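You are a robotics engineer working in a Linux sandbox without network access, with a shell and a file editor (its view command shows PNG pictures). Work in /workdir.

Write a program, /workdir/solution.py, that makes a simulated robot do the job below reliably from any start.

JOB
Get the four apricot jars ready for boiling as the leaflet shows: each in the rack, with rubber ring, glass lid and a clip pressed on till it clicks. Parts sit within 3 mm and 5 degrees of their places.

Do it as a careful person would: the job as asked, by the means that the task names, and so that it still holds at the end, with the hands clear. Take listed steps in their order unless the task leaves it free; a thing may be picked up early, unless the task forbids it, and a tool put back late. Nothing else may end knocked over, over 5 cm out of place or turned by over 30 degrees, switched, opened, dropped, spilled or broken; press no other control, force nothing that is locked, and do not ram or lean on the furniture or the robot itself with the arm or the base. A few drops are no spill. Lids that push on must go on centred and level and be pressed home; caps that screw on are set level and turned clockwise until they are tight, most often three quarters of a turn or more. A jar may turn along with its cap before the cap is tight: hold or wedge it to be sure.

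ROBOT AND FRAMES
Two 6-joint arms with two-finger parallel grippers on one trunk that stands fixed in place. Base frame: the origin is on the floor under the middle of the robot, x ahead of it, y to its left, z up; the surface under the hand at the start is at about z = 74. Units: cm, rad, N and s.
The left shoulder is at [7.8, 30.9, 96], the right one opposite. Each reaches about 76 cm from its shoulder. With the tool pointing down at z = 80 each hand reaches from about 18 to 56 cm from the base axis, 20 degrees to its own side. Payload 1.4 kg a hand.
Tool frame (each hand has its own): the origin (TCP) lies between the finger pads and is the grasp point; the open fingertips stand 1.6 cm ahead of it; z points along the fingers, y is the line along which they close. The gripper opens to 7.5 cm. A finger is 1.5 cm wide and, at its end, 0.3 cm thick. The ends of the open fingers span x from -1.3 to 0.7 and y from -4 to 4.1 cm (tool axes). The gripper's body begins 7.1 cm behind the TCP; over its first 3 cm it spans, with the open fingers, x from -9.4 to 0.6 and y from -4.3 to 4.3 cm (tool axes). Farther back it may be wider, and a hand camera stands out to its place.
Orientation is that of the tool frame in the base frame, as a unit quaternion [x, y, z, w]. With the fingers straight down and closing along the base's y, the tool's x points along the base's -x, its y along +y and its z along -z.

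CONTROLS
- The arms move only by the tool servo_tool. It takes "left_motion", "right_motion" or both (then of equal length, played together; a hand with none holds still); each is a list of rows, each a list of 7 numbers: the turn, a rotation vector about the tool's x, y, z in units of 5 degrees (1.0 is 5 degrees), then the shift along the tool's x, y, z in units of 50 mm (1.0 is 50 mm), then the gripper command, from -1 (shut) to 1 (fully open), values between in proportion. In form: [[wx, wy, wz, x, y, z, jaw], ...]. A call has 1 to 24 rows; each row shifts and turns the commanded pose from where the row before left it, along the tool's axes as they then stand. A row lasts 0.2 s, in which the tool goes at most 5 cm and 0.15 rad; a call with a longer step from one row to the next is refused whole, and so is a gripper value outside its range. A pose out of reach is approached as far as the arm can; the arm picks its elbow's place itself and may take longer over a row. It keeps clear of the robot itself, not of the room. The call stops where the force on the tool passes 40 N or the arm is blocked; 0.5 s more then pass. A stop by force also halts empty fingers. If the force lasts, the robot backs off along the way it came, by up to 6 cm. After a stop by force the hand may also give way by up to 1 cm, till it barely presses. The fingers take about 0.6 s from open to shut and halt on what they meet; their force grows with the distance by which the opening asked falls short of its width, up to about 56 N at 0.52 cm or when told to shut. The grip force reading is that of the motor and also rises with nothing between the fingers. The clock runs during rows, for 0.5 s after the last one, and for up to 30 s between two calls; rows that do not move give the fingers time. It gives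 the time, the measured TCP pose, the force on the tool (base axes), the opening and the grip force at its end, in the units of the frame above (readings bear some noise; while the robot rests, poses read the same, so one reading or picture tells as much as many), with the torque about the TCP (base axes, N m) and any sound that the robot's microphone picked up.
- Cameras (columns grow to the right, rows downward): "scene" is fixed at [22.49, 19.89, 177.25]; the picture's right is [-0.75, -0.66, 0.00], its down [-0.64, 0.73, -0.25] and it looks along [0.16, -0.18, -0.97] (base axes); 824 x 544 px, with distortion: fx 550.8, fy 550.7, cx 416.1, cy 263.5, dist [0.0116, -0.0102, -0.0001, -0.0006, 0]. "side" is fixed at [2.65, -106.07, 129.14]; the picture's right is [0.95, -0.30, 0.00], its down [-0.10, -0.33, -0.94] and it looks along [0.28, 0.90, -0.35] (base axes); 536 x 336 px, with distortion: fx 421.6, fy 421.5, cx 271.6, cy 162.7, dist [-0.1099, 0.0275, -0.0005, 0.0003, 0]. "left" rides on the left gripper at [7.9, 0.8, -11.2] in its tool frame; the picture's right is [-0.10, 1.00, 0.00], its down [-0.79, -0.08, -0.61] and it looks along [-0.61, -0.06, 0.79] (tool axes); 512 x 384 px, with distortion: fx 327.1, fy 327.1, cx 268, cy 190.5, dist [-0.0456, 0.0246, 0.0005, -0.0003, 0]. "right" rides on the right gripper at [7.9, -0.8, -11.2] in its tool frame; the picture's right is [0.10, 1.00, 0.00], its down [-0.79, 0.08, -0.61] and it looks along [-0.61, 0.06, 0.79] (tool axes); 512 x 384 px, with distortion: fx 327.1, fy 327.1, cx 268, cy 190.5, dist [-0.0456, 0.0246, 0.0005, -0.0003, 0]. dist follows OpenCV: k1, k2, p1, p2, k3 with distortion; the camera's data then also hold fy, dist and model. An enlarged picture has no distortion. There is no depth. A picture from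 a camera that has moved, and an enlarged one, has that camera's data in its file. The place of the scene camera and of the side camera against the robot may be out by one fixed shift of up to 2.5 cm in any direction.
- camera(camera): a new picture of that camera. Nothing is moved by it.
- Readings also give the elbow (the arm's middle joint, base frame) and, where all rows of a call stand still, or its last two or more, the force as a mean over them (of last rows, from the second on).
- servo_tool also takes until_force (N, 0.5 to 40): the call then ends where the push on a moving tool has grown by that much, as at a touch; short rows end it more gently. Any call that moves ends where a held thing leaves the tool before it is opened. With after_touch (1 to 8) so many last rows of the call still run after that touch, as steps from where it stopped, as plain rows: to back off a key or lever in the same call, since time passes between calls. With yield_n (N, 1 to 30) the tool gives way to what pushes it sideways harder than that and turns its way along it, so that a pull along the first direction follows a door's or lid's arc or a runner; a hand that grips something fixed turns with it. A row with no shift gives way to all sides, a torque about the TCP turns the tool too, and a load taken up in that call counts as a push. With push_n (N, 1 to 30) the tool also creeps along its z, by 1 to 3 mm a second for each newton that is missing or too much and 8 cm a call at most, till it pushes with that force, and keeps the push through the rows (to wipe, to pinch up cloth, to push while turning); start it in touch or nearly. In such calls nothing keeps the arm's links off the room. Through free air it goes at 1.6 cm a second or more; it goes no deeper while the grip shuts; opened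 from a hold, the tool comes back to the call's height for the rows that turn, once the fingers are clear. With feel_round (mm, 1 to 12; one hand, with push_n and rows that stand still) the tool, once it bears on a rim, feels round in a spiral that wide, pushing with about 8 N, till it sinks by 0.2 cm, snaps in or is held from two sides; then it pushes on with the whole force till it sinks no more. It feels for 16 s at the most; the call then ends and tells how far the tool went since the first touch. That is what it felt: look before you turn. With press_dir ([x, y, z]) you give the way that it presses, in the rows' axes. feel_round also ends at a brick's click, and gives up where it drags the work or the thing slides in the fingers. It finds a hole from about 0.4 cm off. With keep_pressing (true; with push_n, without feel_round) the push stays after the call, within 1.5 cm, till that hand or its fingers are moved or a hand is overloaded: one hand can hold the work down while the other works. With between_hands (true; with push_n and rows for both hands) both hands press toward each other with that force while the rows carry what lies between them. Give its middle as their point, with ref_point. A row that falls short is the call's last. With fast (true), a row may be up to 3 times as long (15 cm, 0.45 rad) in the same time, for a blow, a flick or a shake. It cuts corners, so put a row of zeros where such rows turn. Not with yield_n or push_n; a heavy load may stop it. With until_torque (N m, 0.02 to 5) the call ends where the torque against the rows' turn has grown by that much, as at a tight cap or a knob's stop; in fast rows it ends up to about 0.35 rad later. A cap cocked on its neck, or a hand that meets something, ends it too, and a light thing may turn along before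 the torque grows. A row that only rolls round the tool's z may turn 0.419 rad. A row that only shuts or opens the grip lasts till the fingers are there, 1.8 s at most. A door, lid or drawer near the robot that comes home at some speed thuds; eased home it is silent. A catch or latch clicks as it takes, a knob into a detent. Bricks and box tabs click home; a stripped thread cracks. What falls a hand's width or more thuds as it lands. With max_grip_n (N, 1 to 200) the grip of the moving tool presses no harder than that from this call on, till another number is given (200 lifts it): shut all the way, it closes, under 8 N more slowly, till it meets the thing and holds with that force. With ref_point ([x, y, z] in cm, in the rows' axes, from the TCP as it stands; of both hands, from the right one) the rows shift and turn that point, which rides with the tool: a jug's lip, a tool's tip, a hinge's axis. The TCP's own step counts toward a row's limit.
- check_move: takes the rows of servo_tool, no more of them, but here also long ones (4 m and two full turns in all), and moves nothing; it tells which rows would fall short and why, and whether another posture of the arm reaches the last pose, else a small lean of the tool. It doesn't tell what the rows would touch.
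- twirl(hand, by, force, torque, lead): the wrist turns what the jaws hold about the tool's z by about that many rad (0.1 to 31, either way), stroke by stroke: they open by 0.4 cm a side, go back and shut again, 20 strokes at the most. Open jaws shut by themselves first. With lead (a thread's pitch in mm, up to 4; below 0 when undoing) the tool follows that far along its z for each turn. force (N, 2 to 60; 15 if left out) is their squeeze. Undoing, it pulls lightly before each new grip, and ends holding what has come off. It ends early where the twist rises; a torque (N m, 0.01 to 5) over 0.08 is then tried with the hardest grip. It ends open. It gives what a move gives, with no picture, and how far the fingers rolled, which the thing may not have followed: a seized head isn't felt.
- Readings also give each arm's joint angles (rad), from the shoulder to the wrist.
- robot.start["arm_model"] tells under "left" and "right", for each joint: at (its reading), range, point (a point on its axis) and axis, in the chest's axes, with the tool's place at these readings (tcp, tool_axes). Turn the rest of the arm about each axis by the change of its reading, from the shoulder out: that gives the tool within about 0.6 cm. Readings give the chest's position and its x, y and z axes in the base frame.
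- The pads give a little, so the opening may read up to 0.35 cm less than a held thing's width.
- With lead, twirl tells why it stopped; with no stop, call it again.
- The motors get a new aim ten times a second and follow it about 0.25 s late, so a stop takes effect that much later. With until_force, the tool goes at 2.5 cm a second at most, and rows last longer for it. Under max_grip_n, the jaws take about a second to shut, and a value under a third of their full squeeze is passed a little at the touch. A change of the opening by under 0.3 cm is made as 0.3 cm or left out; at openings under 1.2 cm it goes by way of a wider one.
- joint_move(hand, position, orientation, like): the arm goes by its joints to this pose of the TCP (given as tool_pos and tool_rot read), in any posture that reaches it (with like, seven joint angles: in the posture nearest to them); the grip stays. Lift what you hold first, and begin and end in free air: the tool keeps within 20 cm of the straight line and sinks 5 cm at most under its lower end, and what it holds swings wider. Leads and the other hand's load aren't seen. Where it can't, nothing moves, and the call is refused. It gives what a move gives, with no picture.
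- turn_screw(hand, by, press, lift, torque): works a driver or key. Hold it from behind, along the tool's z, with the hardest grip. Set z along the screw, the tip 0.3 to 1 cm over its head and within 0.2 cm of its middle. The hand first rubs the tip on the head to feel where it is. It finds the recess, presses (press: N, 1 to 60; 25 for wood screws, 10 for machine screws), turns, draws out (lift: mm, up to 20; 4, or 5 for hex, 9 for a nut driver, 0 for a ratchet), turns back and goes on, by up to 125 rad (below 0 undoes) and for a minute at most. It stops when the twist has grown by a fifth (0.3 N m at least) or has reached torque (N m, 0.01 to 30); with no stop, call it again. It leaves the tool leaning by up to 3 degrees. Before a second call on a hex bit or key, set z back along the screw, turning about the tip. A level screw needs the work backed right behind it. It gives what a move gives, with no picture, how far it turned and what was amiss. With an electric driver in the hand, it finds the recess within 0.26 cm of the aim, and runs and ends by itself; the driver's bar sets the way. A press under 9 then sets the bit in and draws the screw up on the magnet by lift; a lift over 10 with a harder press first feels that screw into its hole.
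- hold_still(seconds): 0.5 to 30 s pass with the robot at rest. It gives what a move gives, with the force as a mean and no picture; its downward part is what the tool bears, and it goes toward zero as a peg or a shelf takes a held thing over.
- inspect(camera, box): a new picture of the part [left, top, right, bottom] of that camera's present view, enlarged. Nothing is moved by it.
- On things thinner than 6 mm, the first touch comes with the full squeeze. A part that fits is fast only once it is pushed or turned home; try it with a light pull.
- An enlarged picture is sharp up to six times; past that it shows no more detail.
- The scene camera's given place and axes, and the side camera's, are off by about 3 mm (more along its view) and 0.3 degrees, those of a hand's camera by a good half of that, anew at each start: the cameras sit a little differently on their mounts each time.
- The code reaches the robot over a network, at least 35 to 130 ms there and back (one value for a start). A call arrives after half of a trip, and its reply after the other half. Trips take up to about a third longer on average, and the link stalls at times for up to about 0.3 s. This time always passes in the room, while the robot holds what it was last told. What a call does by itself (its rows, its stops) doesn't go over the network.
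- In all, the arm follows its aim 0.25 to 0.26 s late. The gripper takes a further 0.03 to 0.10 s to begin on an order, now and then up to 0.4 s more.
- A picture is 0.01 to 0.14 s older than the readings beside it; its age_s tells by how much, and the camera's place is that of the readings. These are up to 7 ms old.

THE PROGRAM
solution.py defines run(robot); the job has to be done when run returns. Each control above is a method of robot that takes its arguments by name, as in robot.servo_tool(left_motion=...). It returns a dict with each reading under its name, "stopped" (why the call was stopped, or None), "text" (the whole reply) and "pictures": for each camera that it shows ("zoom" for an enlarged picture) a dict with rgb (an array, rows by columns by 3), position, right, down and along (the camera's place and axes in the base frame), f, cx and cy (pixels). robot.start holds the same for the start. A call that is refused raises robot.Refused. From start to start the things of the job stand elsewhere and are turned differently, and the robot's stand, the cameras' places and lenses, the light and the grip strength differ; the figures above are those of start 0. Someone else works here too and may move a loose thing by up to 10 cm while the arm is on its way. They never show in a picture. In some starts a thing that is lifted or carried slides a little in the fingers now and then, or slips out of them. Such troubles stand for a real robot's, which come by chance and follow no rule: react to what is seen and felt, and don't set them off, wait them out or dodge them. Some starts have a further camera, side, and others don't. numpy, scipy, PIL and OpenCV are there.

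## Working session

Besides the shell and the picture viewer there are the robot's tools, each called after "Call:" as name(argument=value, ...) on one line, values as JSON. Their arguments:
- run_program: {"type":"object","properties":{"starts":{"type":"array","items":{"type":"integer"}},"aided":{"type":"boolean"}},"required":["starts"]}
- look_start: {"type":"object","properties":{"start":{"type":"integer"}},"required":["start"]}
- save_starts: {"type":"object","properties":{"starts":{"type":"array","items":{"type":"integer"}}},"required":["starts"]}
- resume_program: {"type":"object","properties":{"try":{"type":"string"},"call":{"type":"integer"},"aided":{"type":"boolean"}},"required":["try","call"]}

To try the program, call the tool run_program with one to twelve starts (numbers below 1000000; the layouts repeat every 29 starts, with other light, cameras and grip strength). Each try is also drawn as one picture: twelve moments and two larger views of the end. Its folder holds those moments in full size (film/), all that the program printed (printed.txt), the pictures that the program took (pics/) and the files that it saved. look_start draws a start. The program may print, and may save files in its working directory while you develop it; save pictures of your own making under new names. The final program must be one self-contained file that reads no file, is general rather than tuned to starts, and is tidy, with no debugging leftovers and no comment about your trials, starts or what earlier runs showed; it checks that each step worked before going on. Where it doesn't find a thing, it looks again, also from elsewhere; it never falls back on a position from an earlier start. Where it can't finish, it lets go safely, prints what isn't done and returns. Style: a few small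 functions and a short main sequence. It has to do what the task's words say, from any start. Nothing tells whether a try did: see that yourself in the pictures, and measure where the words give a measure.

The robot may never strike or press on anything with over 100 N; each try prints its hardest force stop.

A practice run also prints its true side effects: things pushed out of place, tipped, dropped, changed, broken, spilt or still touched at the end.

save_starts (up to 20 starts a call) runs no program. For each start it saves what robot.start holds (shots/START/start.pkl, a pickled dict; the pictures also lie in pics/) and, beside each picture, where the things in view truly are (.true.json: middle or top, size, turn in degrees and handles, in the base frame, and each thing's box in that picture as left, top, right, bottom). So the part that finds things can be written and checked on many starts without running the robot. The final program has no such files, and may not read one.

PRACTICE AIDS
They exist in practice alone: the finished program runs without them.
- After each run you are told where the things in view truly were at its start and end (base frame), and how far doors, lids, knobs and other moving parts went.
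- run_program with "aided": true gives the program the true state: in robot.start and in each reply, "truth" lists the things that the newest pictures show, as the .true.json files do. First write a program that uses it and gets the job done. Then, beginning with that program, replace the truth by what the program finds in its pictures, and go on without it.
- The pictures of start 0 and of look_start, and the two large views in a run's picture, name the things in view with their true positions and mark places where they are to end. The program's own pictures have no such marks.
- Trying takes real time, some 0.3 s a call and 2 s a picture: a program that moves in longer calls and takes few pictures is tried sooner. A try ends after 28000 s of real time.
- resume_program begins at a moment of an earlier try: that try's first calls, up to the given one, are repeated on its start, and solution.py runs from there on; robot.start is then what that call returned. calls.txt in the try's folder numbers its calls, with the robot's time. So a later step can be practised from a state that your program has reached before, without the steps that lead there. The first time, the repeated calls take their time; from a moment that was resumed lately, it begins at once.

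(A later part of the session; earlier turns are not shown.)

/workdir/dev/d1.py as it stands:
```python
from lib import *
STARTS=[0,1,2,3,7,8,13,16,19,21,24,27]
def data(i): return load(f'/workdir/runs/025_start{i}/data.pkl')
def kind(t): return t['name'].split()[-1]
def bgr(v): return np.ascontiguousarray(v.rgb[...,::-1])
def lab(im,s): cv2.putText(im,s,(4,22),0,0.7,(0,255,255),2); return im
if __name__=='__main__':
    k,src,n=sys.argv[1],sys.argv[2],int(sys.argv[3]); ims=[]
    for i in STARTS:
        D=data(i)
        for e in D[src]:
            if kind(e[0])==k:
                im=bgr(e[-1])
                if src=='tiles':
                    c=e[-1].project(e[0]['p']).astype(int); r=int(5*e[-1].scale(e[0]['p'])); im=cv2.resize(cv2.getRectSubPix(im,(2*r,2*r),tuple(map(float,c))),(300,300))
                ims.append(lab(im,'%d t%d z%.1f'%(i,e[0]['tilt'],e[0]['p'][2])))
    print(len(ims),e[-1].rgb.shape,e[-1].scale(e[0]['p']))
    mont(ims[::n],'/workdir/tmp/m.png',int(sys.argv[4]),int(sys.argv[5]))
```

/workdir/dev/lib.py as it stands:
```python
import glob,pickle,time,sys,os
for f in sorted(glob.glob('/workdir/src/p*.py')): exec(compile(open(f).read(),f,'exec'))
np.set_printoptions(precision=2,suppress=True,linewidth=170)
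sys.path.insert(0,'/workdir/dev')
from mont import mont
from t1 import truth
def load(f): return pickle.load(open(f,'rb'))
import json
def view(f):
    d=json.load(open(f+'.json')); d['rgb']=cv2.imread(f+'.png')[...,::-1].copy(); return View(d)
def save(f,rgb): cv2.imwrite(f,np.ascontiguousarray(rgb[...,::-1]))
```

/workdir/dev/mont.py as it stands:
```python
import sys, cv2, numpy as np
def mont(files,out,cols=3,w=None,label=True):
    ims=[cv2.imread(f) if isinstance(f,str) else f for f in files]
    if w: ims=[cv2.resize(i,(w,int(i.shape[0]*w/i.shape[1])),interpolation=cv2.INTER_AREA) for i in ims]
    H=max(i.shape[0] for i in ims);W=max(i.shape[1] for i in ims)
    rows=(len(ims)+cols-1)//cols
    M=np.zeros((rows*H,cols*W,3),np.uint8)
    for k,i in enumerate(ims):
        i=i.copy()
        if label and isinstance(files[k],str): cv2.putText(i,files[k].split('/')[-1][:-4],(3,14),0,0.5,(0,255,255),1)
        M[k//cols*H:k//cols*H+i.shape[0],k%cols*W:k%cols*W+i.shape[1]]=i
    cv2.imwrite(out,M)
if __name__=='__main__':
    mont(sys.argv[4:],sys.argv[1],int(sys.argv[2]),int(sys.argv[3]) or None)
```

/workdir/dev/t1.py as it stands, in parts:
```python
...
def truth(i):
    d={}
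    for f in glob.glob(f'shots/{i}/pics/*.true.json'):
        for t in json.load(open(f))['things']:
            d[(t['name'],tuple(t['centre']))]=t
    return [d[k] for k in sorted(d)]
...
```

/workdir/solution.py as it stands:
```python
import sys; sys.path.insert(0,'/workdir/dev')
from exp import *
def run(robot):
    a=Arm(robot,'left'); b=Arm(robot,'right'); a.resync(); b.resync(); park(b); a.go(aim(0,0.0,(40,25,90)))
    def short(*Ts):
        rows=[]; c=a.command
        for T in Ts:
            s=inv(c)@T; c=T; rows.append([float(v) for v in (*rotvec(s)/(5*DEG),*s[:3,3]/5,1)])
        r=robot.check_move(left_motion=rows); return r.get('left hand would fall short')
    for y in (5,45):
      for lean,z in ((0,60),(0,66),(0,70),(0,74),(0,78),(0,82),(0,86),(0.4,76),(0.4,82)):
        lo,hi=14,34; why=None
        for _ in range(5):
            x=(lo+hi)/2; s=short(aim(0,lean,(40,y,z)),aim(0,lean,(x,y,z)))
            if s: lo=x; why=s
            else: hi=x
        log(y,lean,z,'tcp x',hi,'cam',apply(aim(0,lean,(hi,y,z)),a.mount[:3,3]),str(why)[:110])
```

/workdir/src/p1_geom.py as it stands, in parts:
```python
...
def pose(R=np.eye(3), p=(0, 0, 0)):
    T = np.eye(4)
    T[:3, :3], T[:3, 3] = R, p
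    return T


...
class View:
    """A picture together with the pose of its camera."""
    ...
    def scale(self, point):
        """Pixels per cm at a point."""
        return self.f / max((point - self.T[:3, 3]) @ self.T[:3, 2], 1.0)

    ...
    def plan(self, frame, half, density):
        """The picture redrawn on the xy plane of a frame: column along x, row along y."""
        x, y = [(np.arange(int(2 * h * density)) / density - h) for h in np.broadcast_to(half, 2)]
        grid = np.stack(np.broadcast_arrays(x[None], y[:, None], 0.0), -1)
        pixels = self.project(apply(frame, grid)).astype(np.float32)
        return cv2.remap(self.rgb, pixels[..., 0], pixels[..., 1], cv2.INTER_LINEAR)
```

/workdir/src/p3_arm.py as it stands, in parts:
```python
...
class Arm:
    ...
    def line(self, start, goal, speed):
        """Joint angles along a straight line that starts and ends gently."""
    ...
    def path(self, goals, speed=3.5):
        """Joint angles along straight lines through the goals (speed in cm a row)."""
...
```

View /workdir/start0/pics/000_scene.png

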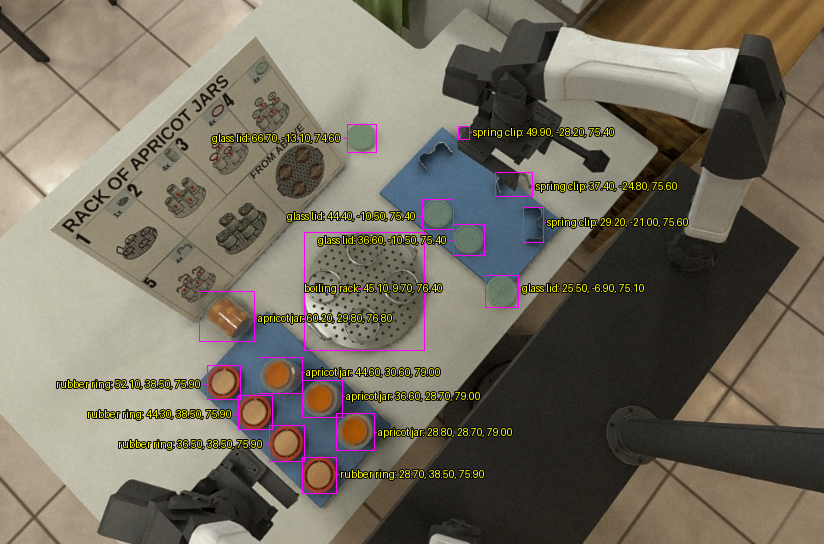

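```bash
cd /workdir && cat dev/t1.py; cat > dev/t2.py <<'E'
from lib import *
for i in range(29):
    T=truth(i); s=''
    for k in ('rack','jar','ring','lid','clip'):
        L=[t for t in T if t['name'].split()[-1]==k]
        if k=='rack': s+='rack (%.0f,%.0f) y%d |'%(*L[0]['centre'][:2],L[0]['yaw']); continue
        if k=='ring': s+=' R x%.0f-%.0f y%.0f |'%(min(t['centre'][0] for t in L),max(t['centre'][0] for t in L),np.mean([t['centre'][1] for t in L])); continue
        s+=' '+k[0].upper()+' '.join('%.0f,%.0f%s'%(*t['centre'][:2],('t%d'%t['tilt']) if (k!='clip' and t['tilt']>2) or (k=='clip' and abs(t['tilt']-90)>3) else '') for t in L)+' |'
    print(i,s)
E
python dev/t2.py; ls runs/020_start5 runs/024_start5
```

```text
import json,glob
def truth(i):
    d={}
    for f in glob.glob(f'shots/{i}/pics/*.true.json'):
        for t in json.load(open(f))['things']:
            d[(t['name'],tuple(t['centre']))]=t
    return [d[k] for k in sorted(d)]
if __name__=='__main__':
  for i in range(32):
    print('--',i)
    T=truth(i)
    for n in ['boiling rack','apricot jar','rubber ring','glass lid','spring clip']:
        L=[t for t in T if t['name']==n]
        if n=='rubber ring': print('  ring',len(L),L[0]['centre'],L[-1]['centre'],L[0]['size']); continue
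        print(' ',n.split()[1],L[0]['size'] if i<2 or n=='boiling rack' else '',' '.join('(%.0f,%.0f,%.1f y%.0f t%.0f)'%(*t['centre'],t['yaw'],t['tilt']) for t in L))
    print('  other',set(t['name'] for t in T)-set(['boiling rack','apricot jar','rubber ring','glass lid','spring clip']), set(tuple(t['size']) for t in T)) if i in (5,17) else None
0 rack (45,10) y-94 | J29,29 37,29 45,31 60,30t89 | R x29-52 y38 | L26,-7t11 37,-10 44,-10 67,-13 | C29,-21 37,-25 50,-28t117 |
1 rack (48,18) y-88 | J28,39t13 42,39 49,39 57,39 | R x34-57 y48 | L31,4t11 42,-1 49,-1 59,-1 | C39,-10 41,-16t98 63,-12 |
2 rack (44,8) y-89 | J28,30 37,28 45,29 59,30t11 | R x29-52 y38 | L26,-14 37,-12 45,-11 55,-13 | C31,-28t94 38,-22t0 48,-28t79 |
3 rack (55,2) y-90 | J39,24 47,24 54,24 62,24 | R x39-62 y34 | L35,-13t11 45,-19 55,-16 75,-22 | C37,-36 48,-33t106 56,-25 |
4 rack (45,19) y-10 | J29,39 37,39 44,39 61,51 | R x29-52 y48 | L29,-0 37,-0 44,-0 59,-1 | C26,-10 48,-11 49,-18t108 |
5 rack (46,9) y-14 | J34,29 42,29 49,29 58,31 | R x34-57 y38 | L30,-13 42,-10 49,-10 68,-18 | C32,-23 36,-31 40,-24 |
6 rack (46,14) y-84 | J27,36 35,35 43,35 61,46 | R x28-51 y45 | L27,-3 37,-6 46,-6 61,-11 | C26,-15 36,-14 37,-22t119 |
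7 rack (51,17) y-90 | J34,39 42,39 49,39 63,40t15 | R x34-57 y48 | L34,-0 42,-0 49,-0 58,-4 | C36,-20 40,-28 48,-9 |
8 rack (52,12) y-90 | J33,35 41,34 48,34 66,40 | R x34-57 y44 | L31,-3t13 40,-6 48,-6 67,-12 | C37,-14 41,-22t85 44,-14 |
9 rack (57,10) y-87 | J39,29 47,29 54,29 71,39 | R x39-62 y38 | L34,-8t10 43,-8 54,-10 64,-9 | C39,-31 40,-17 52,-27t80 |
10 rack (58,4) y-86 | J39,24 47,24 54,24 64,25 | R x39-62 y34 | L39,-11t13 47,-16 55,-15 69,-20 | C45,-28 48,-35 60,-24 |
11 rack (51,10) y-96 | J32,30 41,29 49,29 65,34 | R x33-57 y39 | L30,-7t11 42,-10 49,-10 63,-10t9 | C34,-31 38,-19 63,-21t112 |
12 rack (53,4) y-88 | J34,24 42,24 49,24 63,24t12 | R x34-57 y34 | L30,-13t12 44,-17 54,-17 65,-16 | C42,-41 42,-30t98 44,-24 |
13 rack (50,5) y91 | J31,24 42,24 49,24 64,24t11 | R x34-57 y34 | L34,-16 42,-16 49,-16 63,-18t10 | C28,-27t180 34,-36 44,-31t109 |
14 rack (47,20) y-89 | J28,40 36,40 43,39 54,38 | R x29-52 y49 | L26,2t12 37,2 45,-3 53,-0 | C27,-16 35,-16t84 48,-14 |
15 rack (52,6) y1 | J37,24 45,24 53,24 66,23t14 | R x38-61 y34 | L38,-13 46,-14 54,-16 68,-12t9 | C36,-23 44,-29 51,-25 |
16 rack (43,14) y-86 | J29,34 37,34 44,34 52,34 | R x29-52 y44 | L28,-6 36,-6 44,-4 54,-8 | C32,-13 35,-25 46,-13 |
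17 rack (52,4) y-90 | J34,24 42,24 49,24 64,25t10 | R x34-57 y34 | L34,-12 42,-14 49,-16 59,-22 | C37,-34 46,-33t115 60,-32 |
18 rack (44,14) y-92 | J28,34 36,36 43,34 54,35 | R x28-51 y44 | L25,-6t15 34,-3 44,-4 59,-11t9 | C33,-22 38,-18 61,-21 |
19 rack (57,25) y-92 | J37,45 47,44 54,44 66,46 | R x39-62 y54 | L37,8t15 47,4 54,4 67,1t13 | C47,-14t174 47,-5 55,-15 |
20 rack (48,13) y-8 | J27,36 36,34 44,34 69,43 | R x28-52 y44 | L28,-1t14 37,-6 44,-6 53,-13 | C33,-16 42,-13 45,-22t81 |
21 rack (53,21) y-90 | J36,40 47,40 54,39 71,46 | R x39-62 y48 | L37,-2 47,-0 55,2 65,3t12 | C37,-15 45,-9 68,-16t74 |
22 rack (41,15) y-88 | J29,34 37,34 44,34 54,34 | R x29-52 y44 | L26,-10 37,-6 45,-4 58,-13t11 | C27,-24 34,-24t94 42,-13 |
23 rack (40,19) y-90 | J24,39 32,39 39,39 48,40 | R x24-47 y48 | L24,1 31,1 39,1 54,1 | C19,-7t99 30,-12 40,-8 |
24 rack (42,14) y173 | J24,34 32,34 39,34 47,34 | R x24-47 y44 | L24,-4 32,-6 39,-6 53,-7t9 | C28,-24 35,-13 42,-24 |
25 rack (51,8) y-94 | J33,30 41,29 49,29 62,28t15 | R x34-57 y39 | L29,-7t10 42,-10 49,-10 57,-10 | C36,-18 36,-32 59,-25t97 |
26 rack (49,19) y-88 | J28,40 36,40 44,39 55,39 | R x29-52 y49 | L28,-0 36,-0 44,0 52,0 | C27,-17 47,-11 57,-16t112 |
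27 rack (39,13) y-95 | J24,34 32,34 39,34 47,34 | R x24-47 y44 | L21,-1t10 32,-6 39,-6 55,-6 | C32,-20 37,-22 44,-18 |
28 rack (44,9) y-88 | J27,30 35,30 43,29 61,32 | R x28-51 y39 | L26,-10 37,-10 44,-10 54,-9 | C26,-26t109 35,-24 42,-30 |
runs/020_start5:
calls.txt
film
film.png
lidded.pkl
log.txt
pics
pinched.pkl
printed.txt
s125_cliphover_right.png
s130_clipgrip_right.png
s134_clipup_right.png
s135_clipup_side.png
s136_hand_side.png
s137_hand_scene.png
solution.py

runs/024_start5:
calls.txt
film
film.png
log.txt
pics
printed.txt
s173_p_left.png
s174_p_side.png
s178_p_left.png
s179_p_side.png
s183_p_left.png
s184_p_side.png
s188_p_left.png
s189_p_side.png
s193_p_left.png
s194_p_side.png
s198_end_left.png
s199_end_side.png
solution.py
```

```bash
cd /workdir && cat > tmp/x.py <<'E'
import sys; sys.path.insert(0,'/workdir/dev')
from d1 import *
ims=[]
for i in STARTS:
    D=data(i); v=D['whole']; 
    F=pose(np.array([-Y,-X,-Z]).T,(52,10,75))
    P=np.ascontiguousarray(v.plan(F,(52,38),4.6)[...,::-1]); ims.append(lab(P,str(i)))
    print(i,v.rgb.shape,v.scale(np.array([50,10,75.])),D['wide'].scale(np.array([50,10,75.])),D['wide'].T[:3,3],D['off'])
mont(ims,'/workdir/tmp/m.png',4)
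E
python tmp/x.py
```

```text
0 (543, 824, 3) 5.290700500896628 5.288780101440765 [ 22.49  19.89 175.96] [-1.68  1.06  0.  ]
1 (543, 824, 3) 6.15699865479575 6.157921051597965 [ 23.58  40.07 176.09] [-0.27  0.71  0.  ]
2 (543, 824, 3) 6.743370171860622 6.300077115799401 [ 16.62  11.55 175.59] [-0.57  0.91  0.  ]
3 (543, 824, 3) 6.227513355709618 5.562640236471811 [ 34.47  29.49 174.1 ] [0.65 0.71 0.  ]
7 (543, 824, 3) 7.732220991613807 6.142820010004301 [ 11.33  13.27 175.02] [-1.19 -0.59  0.  ]
8 (543, 824, 3) 5.893737665493588 5.894682326122775 [ 22.74  21.03 176.74] [-0.98  0.71  0.  ]
13 (543, 824, 3) 6.532899807453215 6.414949956532394 [ 16.09  10.2  174.77] [0.51 0.76 0.  ]
16 (543, 824, 3) 5.828381862950217 5.306532591508092 [  2.4   27.46 206.59] [ 1.   -0.41  0.  ]
19 (543, 824, 3) 7.715224454299 6.103127640612428 [ 27.11  20.27 185.72] [0.72 1.46 0.  ]
21 (543, 824, 3) 6.25611679872808 6.258865531943692 [ 23.77  32.57 178.59] [-0.55  1.31  0.  ]
24 (543, 824, 3) 5.870115430414701 5.237345437139725 [-10.39  32.08 202.79] [-0.45  0.95  0.  ]
27 (543, 824, 3) 6.74158578899022 6.746249955164974 [  2.65  -4.07 170.94] [-1.38 -1.36  0.  ]
```

View /workdir/tmp/m.png

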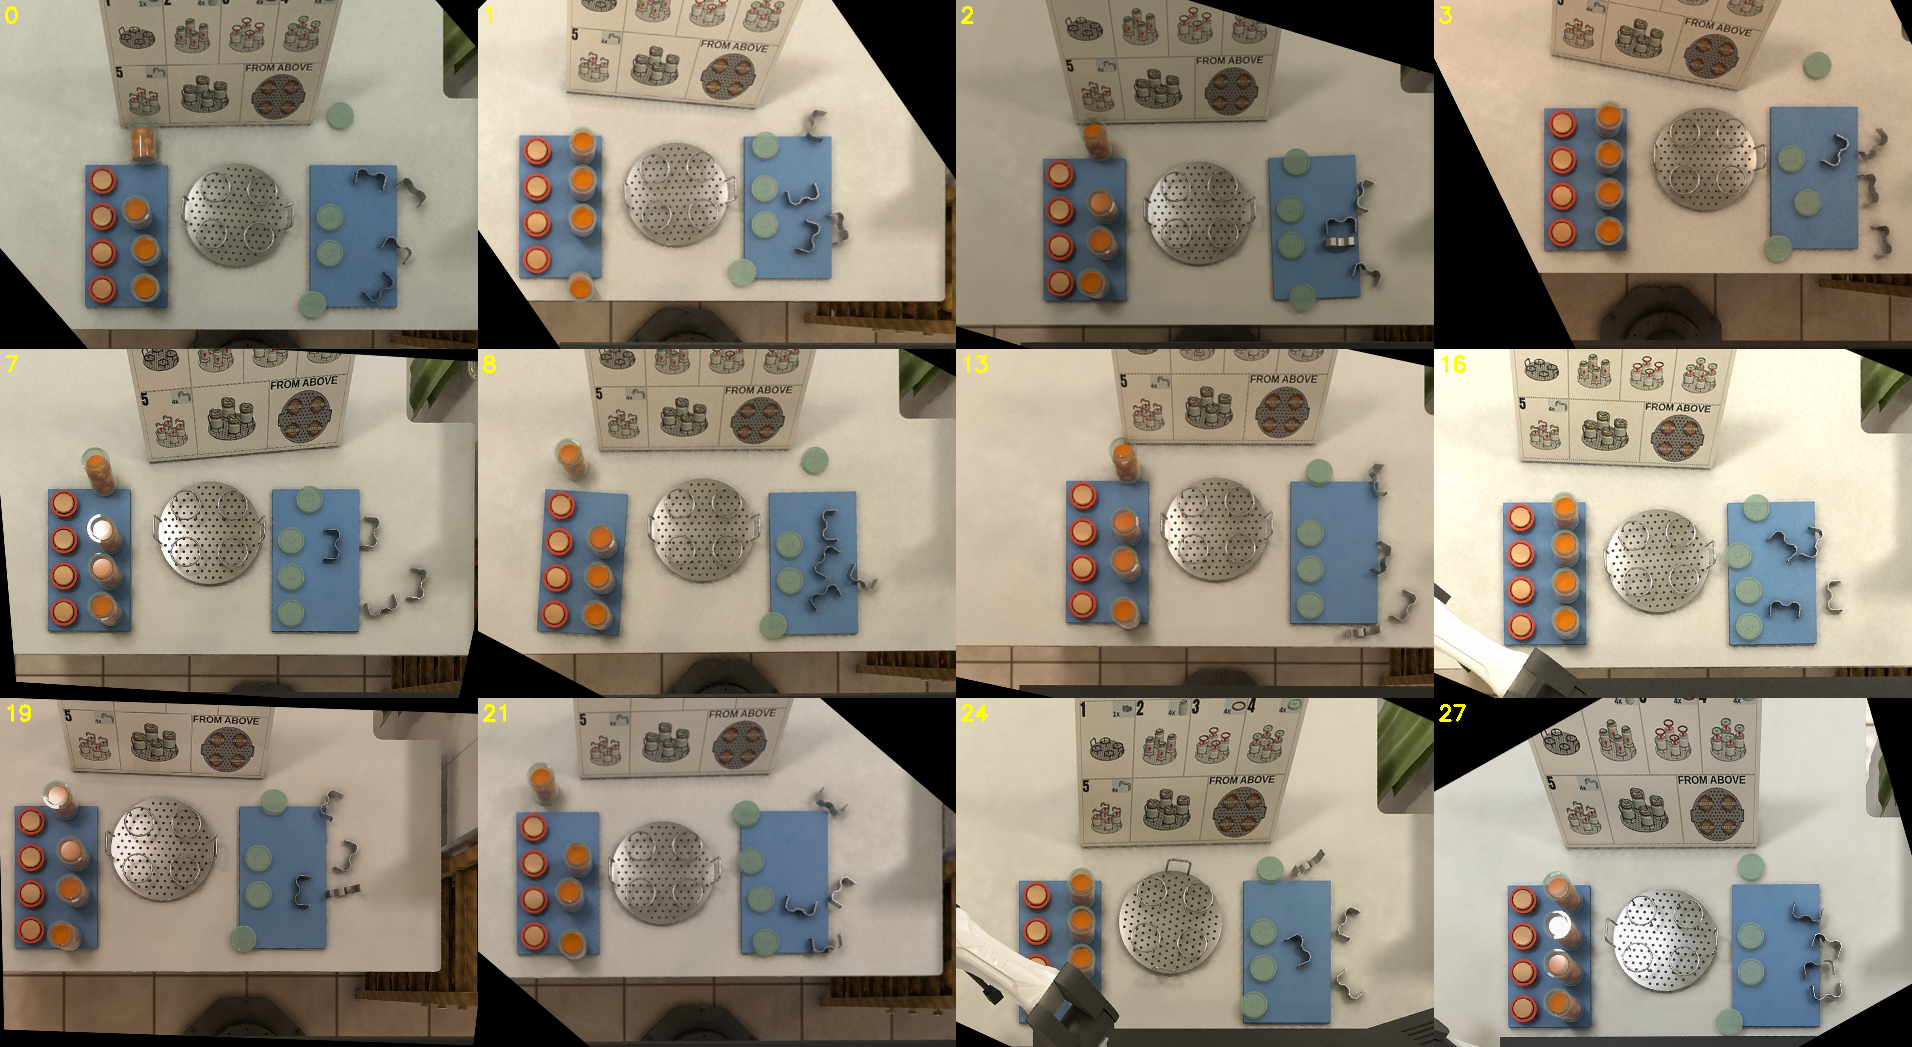

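```bash
cd /workdir && cat runs/020_start5/solution.py; cat runs/024_start5/solution.py; cat runs/023_start5/solution.py; cat runs/019_start5/solution.py
```

```text
import sys; sys.path.insert(0,'/workdir/dev')
from exp import *
S=lambda k: sorted(tr(k),key=lambda t:t['p'][0])
def held(a,kind,pt):
    t=tr(kind,apply(a.T,pt),a.side); h=apply(inv(a.T),t['p']); log('  held',kind,h,t['tilt'],t['yaw'],a.width); return h
def run(robot):
    setup(robot); a=w.arms['left']; b=w.arms['right']
    jars,rings,lids=S('jar'),S('ring'),S('lid')
    foot=jars[1]['p']-Z*4.2; hold=min(apply(w.rack,HOLDERS),key=lambda p:p[0]+p[1])
    T=aim(0,0.2,foot+Z*6.6); hover(a,T,(0,0,0),4); a.stroke(T); a.trim(T); a.jaws(0,20)
    G=inv(a.T)@pose(p=foot); a.go(shift(Z*12)@a.T); pt=G[:3,3]; T=pose(rot(Z*heading(hold-a.base)),hold)@inv(G); hover(a,T,pt,4)
    a.stroke(shift(-Z*0.2)@T,pt); a.jaws(7.5); a.stroke(shift(Z*4)@a.T); a.go(shift(Z*6)@a.T); t=tr('jar',hold+Z*4,'left'); log(show(t)); top=w.top=t['p']+Z*4.2
    lean=0.25; p=rings[1]['p']; pt=np.array([0.1,0,0.9]); T=aim(0,lean,p+Y*0.17)@shift(-pt)
    hover(a,T,pt,3,92); a.stroke(T,pt); a.trim(T,pt); a.jaws(5.5,rows=2); err=-held(a,'ring',pt)[1]
    T=aim(0,lean,p+Y*(err+0.4))@shift(-pt); a.trim(T,pt); a.jaws(6.3); c=tr('ring',p,'left')['p']+Y*err
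    pt=np.array([0.1,0,1.2]); T=aim(0,lean,c+Y*(2.12+0.55))@shift(-pt)
    a.stroke(shift(Z*3)@a.T,pt); a.jaws(1.1); hover(a,T,pt,1.8,0); a.stroke(T,pt,0.6); rep(a,'in gap',T,pt); a.jaws(0,15); a.stroke(shift(Z*3.5)@T,pt); pt=held(a,'ring',pt)
    T=aim(heading(top-a.base),lean,top+Z*0.4)@shift(-pt); hover(a,T,pt,2,92); pt=held(a,'ring',pt); T=aim(heading(top-a.base),lean,top+Z*0.4)@shift(-pt); a.stroke(T,pt); a.trim(T,pt)
    a.jaws(1.6,rows=2); a.stroke(shift(Z*3)@a.T); a.jaws(7.5); log(show(tr('ring',top,'left')),top); a.go(shift(Z*8)@a.T); park(a)
    p=lids[1]['p']; pt=np.array([0.1,0,1.2]); T=aim(heading(p-b.base),0.45,p)@shift(-pt); hover(b,T,pt,3,90); b.stroke(T,pt); b.trim(T,pt); b.jaws(0,15); b.stroke(shift(Z*3)@T,pt); pt=held(b,'lid',pt)
    T=aim(heading(top-b.base),0.45,top+Z*0.15)@shift(-pt); hover(b,T,pt,2.2,92); pt=held(b,'lid',pt); T=aim(heading(top-b.base),0.45,top+Z*0.15)@shift(-pt)
    b.stroke(T,pt,0.6); b.jaws(6.6); b.stroke(shift(Z*3)@b.T); b.jaws(7.5); log(show(tr('lid',top,'right')),top); b.go(shift(Z*6)@b.T); park(b); checkpoint('lidded')
    t=tr('clip',np.array([40,-22,75.6])); C=pose(rot(Z*t['yaw']*DEG)@rot(X*np.pi/2),t['p'])@shift(Z*0.85)
    pt=np.array([0.05,0,0.75]); yaw=wrap(t['yaw']*DEG,np.pi); T=aim(yaw,0.05,C[:3,3]+Z*0.8)@shift(-pt)
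    b.jaws(2.2); hover(b,T,pt,3,90); snap('cliphover',t['p'],4,'right'); b.stroke(T,pt); b.trim(T,pt); rep(b,'atclip',T,pt); b.jaws(0,15); snap('clipgrip',t['p'],4,'right'); w.K=inv(b.T)@C
    b.stroke(shift(Z*3)@T,pt); b.go(shift(Z*14)@T); held(b,'clip',pt); log(apply(w.K,-Z*0.85)); snap('clipup',b.T[:3,3],4,'right'); snap('clipup',b.T[:3,3],4); snap('hand',apply(b.T,-Z*9),13);snap('hand',apply(b.T,-Z*9),13,'scene'); checkpoint('pinched')
import sys; sys.path.insert(0,'/workdir/dev')
from exp import *
def run(robot):
    restore(robot,'/workdir/runs/023_start5/over.pkl'); a=w.arms['left']; T=w.T; pt=w.G[:3,3]; top=w.top+Z*0.6
    for d in (2,0.0):
        P=pose(T[:3,:3],top+Z*d)@shift(-pt); a.stroke(P,pt)
        if d>0.8: a.trim(P,pt)
        rep(a,'d%.1f'%d,P,pt)
    for f in (8,14,20,25,30):
        a.send([a.command]*8,push_n=f); rep(a,'push %d'%f,P,pt); log(a.reply['text']); log(show(tr('clip',top,'left')),show(tr('jar',top,'left')))
        snap('p',top,5,'left'); snap('p',top,6,'side')
        if 'click' in a.reply['text']: break
    a.command=a.read
    a.jaws(7.5,rows=2); a.stroke(shift(Z*4)@T,pt); log(show(tr('clip',top,'left')),top); snap('end',top,5,'left'); snap('end',top,6,'side')
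import sys; sys.path.insert(0,'/workdir/dev')
from exp import *
def held(a,kind,pt):
    t=tr(kind,apply(a.T,pt),a.side); h=apply(inv(a.T),t['p']); log('  held',kind,h,t['tilt'],t['yaw'],a.width); return h
def run(robot):
    restore(robot,'/workdir/runs/020_start5/pinched.pkl'); a=w.arms['left']; b=w.arms['right']
    Tb=aim(0,0.2,(38,-12,91))@turn(-X*45*DEG)
    Gt=pose(np.array([[0,-1,0],[-1,0,0],[0,0,-1]]).T,(0,0,-0.2))
    b.go(Tb); C=b.T@w.K; Ta=C@Gt; log(Ta,a.solve(Ta),b.u)
    a.go(aim(0,0.3,(38,15,99)),Ta@shift(-Z*7)); a.go(Ta@shift(-Z*3.5)); rep(a,'pre',Ta@shift(-Z*3.5))
    snap('pre',C[:3,3],5,'left'); snap('pre',C[:3,3],5,'right'); snap('pre',C[:3,3],16,'scene'); snap('pre',C[:3,3],16,'side')
    h=held(a,'clip',Z*4); C[:3,3]=apply(a.T,h)+C[:3,2]*0.85; Ta=C@Gt; log('corr',C[:3,3]-(b.T@w.K)[:3,3])
    a.go(Ta,speed=1.5); rep(a,'at',Ta); a.trim(Ta); rep(a,'at',Ta); held(a,'clip',Z)
    snap('at',C[:3,3],5,'left'); snap('at',C[:3,3],5,'right'); snap('at',C[:3,3],6,'side')
    a.jaws(0,20); held(a,'clip',Z); log(b.reply['right_width'])
    b.jaws(1.6,rows=2); b.go(b.T@shift(-Z*5),speed=2); h=held(a,'clip',Z)
    snap('got',C[:3,3],5,'left'); snap('got',C[:3,3],5,'right'); snap('got',C[:3,3],6,'side')
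    park(b)
    G=inv(Gt); G[:3,3]=h-Z*0.85; w.G=G
    top=w.top+Z*0.6; R=w.rack[:3,:3]
    T=max((pose(R@rot(Z*k*np.pi),top)@inv(G) for k in (0,1)),key=lambda T:-9 if a.solve(T) is None else -abs(a.solve(T)[5])); w.T=T
    hover(a,T,G[:3,3],4,92); h=held(a,'clip',Z); snap('over',top,5,'left'); snap('over',top,6,'side'); checkpoint('over')
    pt=h-Z*0.85
    for d in (2,1,0.6,0.3,0,-0.3,-0.6,-1.0,-1.5,-2):
        P=pose(T[:3,:3],top+Z*d)@shift(-pt); a.stroke(P,pt); 
        if d>0.8: a.trim(P,pt)
        rep(a,'d%.1f'%d,P,pt); log(show(tr('clip',top,'left')),a.reply['text'].split('\n')[0][:200])
        if d in(0.3,-0.6,-2): snap('d',top,5,'left'); snap('d',top,6,'side')
    a.jaws(7.5,rows=2); a.stroke(shift(Z*4)@T,pt); log(show(tr('clip',top,'left')),top); snap('end',top,5,'left'); snap('end',top,6,'side')
import sys; sys.path.insert(0,'/workdir/dev')
from exp import *
def run(robot):
    restore(robot,'/workdir/runs/016_start5/cal.pkl'); a=w.arms['left']
    S=lambda k: sorted(tr(k),key=lambda t:t['p'][0])
    jars,rings,lids=S('jar'),S('ring'),S('lid')
    def state(tag,ref):
        t=tr('ring',apply(a.T,pt),'left'); h=apply(inv(a.T),t['p']); log(k,tag,t['p']-ref,t['tilt'],'in hand',h,a.width,a.reply['left_grasp_force'],a.reply['left_contact_force']); return h
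    for k,(depth,hook,off) in enumerate([(1.2,0,0),(1.1,0.15,0),(1.2,0.0,0.15),(1.2,0.15,0.15)]):
        lean=0.2+0.07*k; p=rings[k]['p']; pt=np.array([0.1,0,0.9]); T=aim(0,lean,p+Y*0.17)@shift(-pt)
        hover(a,T,pt,3,86); a.stroke(T,pt); a.trim(T,pt); a.jaws(5.5,rows=2); h=state('across',p); err=-h[1]
        T=aim(0,lean,p+Y*(err+0.4))@shift(-pt); a.trim(T,pt); h=state('shifted',p); a.jaws(6.3)
        c=tr('ring',p,'left')['p']+Y*err
        pt=np.array([0.1,0,depth]); T=aim(0,lean,c+Y*(2.22+0.55))@shift(-pt)
        a.stroke(shift(Z*2)@a.T,pt); a.jaws(1.1); H=a.above(T,pt,1.8); a.trim(H,pt); a.stroke(H,pt); a.trim(H,pt); snap('gap',c,3,'left')
        a.stroke(T,pt,0.6); rep(a,'in gap',T,pt); a.jaws(0,15); rep(a,'wall',T,pt); snap('wall',c,3,'left')
        a.stroke(shift(Z*3.5)@T,pt); h=state('up',p)
        if h[2]>2: a.jaws(7.5); a.go(shift(Z*8)@T); continue
        top=jars[k]['p']+Z*4.2; pt=h; R=turn(X*hook)@aim(0,lean); T=shift(top+Z*(0.35-hook*2.3))@R@shift(-pt); hover(a,T,pt,2,88); h=state('over',top); snap('over',top,4,'left')
        pt=h; T=shift(top+Z*(0.35-hook*2.3)+X*off)@R@shift(-pt)
        if hook: a.stroke(shift(-Y*0.3)@T,pt); a.trim(shift(Y*0.1)@T,pt,tries=2)
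        else: a.stroke(T,pt); a.trim(T,pt)
        state('on',top); snap('on',top,4)
        a.jaws(1.6,rows=2); state('open',top); a.stroke(shift(Z*3)@a.T); snap('free',top,4,'left'); a.jaws(7.5); state('free',top)
```

```bash
cd /workdir && cat > tmp/x.py <<'E'
import sys; sys.path.insert(0,'/workdir/dev')
from d1 import *
fs=sorted(glob.glob('shots/*/pics/*_side.png')); print(len(fs))
mont(fs[:9],'/workdir/tmp/m.png',3)
ims=[]
for i in STARTS[:3]:
    D=data(i)
    for s in ('left','right'):
        for T,w,m,v in D[s]:
            ims.append(lab(bgr(v),'%d %s %.2f'%(i,s,w)))
mont(ims,'/workdir/tmp/m2.png',4,400)
E
python tmp/x.py
```

```text
32
```

View /workdir/tmp/m.png

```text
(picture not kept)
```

View /workdir/tmp/m2.png

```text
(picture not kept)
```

```bash
cd /workdir && cat > tmp/x.py <<'E'
import sys; sys.path.insert(0,'/workdir/dev')
from d1 import *
# tips on the plane x=0.65 of the tool
F=pose(np.array([Y,-Z,-X]).T,(0.65,0,0)); dens=100
acc={}; R=[]
for i in STARTS:
    D=data(i)
    for s in ('left','right'):
        T,w,m,v=D[s][0]; v=View(v.picture,m)
        g=cv2.cvtColor(v.plan(F,(5,2.2),dens),cv2.COLOR_RGB2GRAY).astype(np.float32)
        acc.setdefault(s,[]).append(g)
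ims=[]
for s in acc:
    for g in acc[s][:2]+[np.mean(acc[s],0)]:
        P=cv2.cvtColor(np.uint8(np.clip(g*1.5,0,255)),cv2.COLOR_GRAY2BGR)
        for k in np.arange(-5,5,.5): cv2.line(P,(int(500+k*100),0),(int(500+k*100),440),(0,0,255) if k else (0,255,0),1)
        for k in np.arange(-2,2.1,.5): cv2.line(P,(0,int(220+k*100)),(1000,int(220+k*100)),(0,0,255) if k else (0,255,0),1)
        ims.append(P)
mont([ims[k] for k in (0,3,1,4,2,5)],'/workdir/tmp/m.png',2)
E
python tmp/x.py
```

```text
(no output)
```

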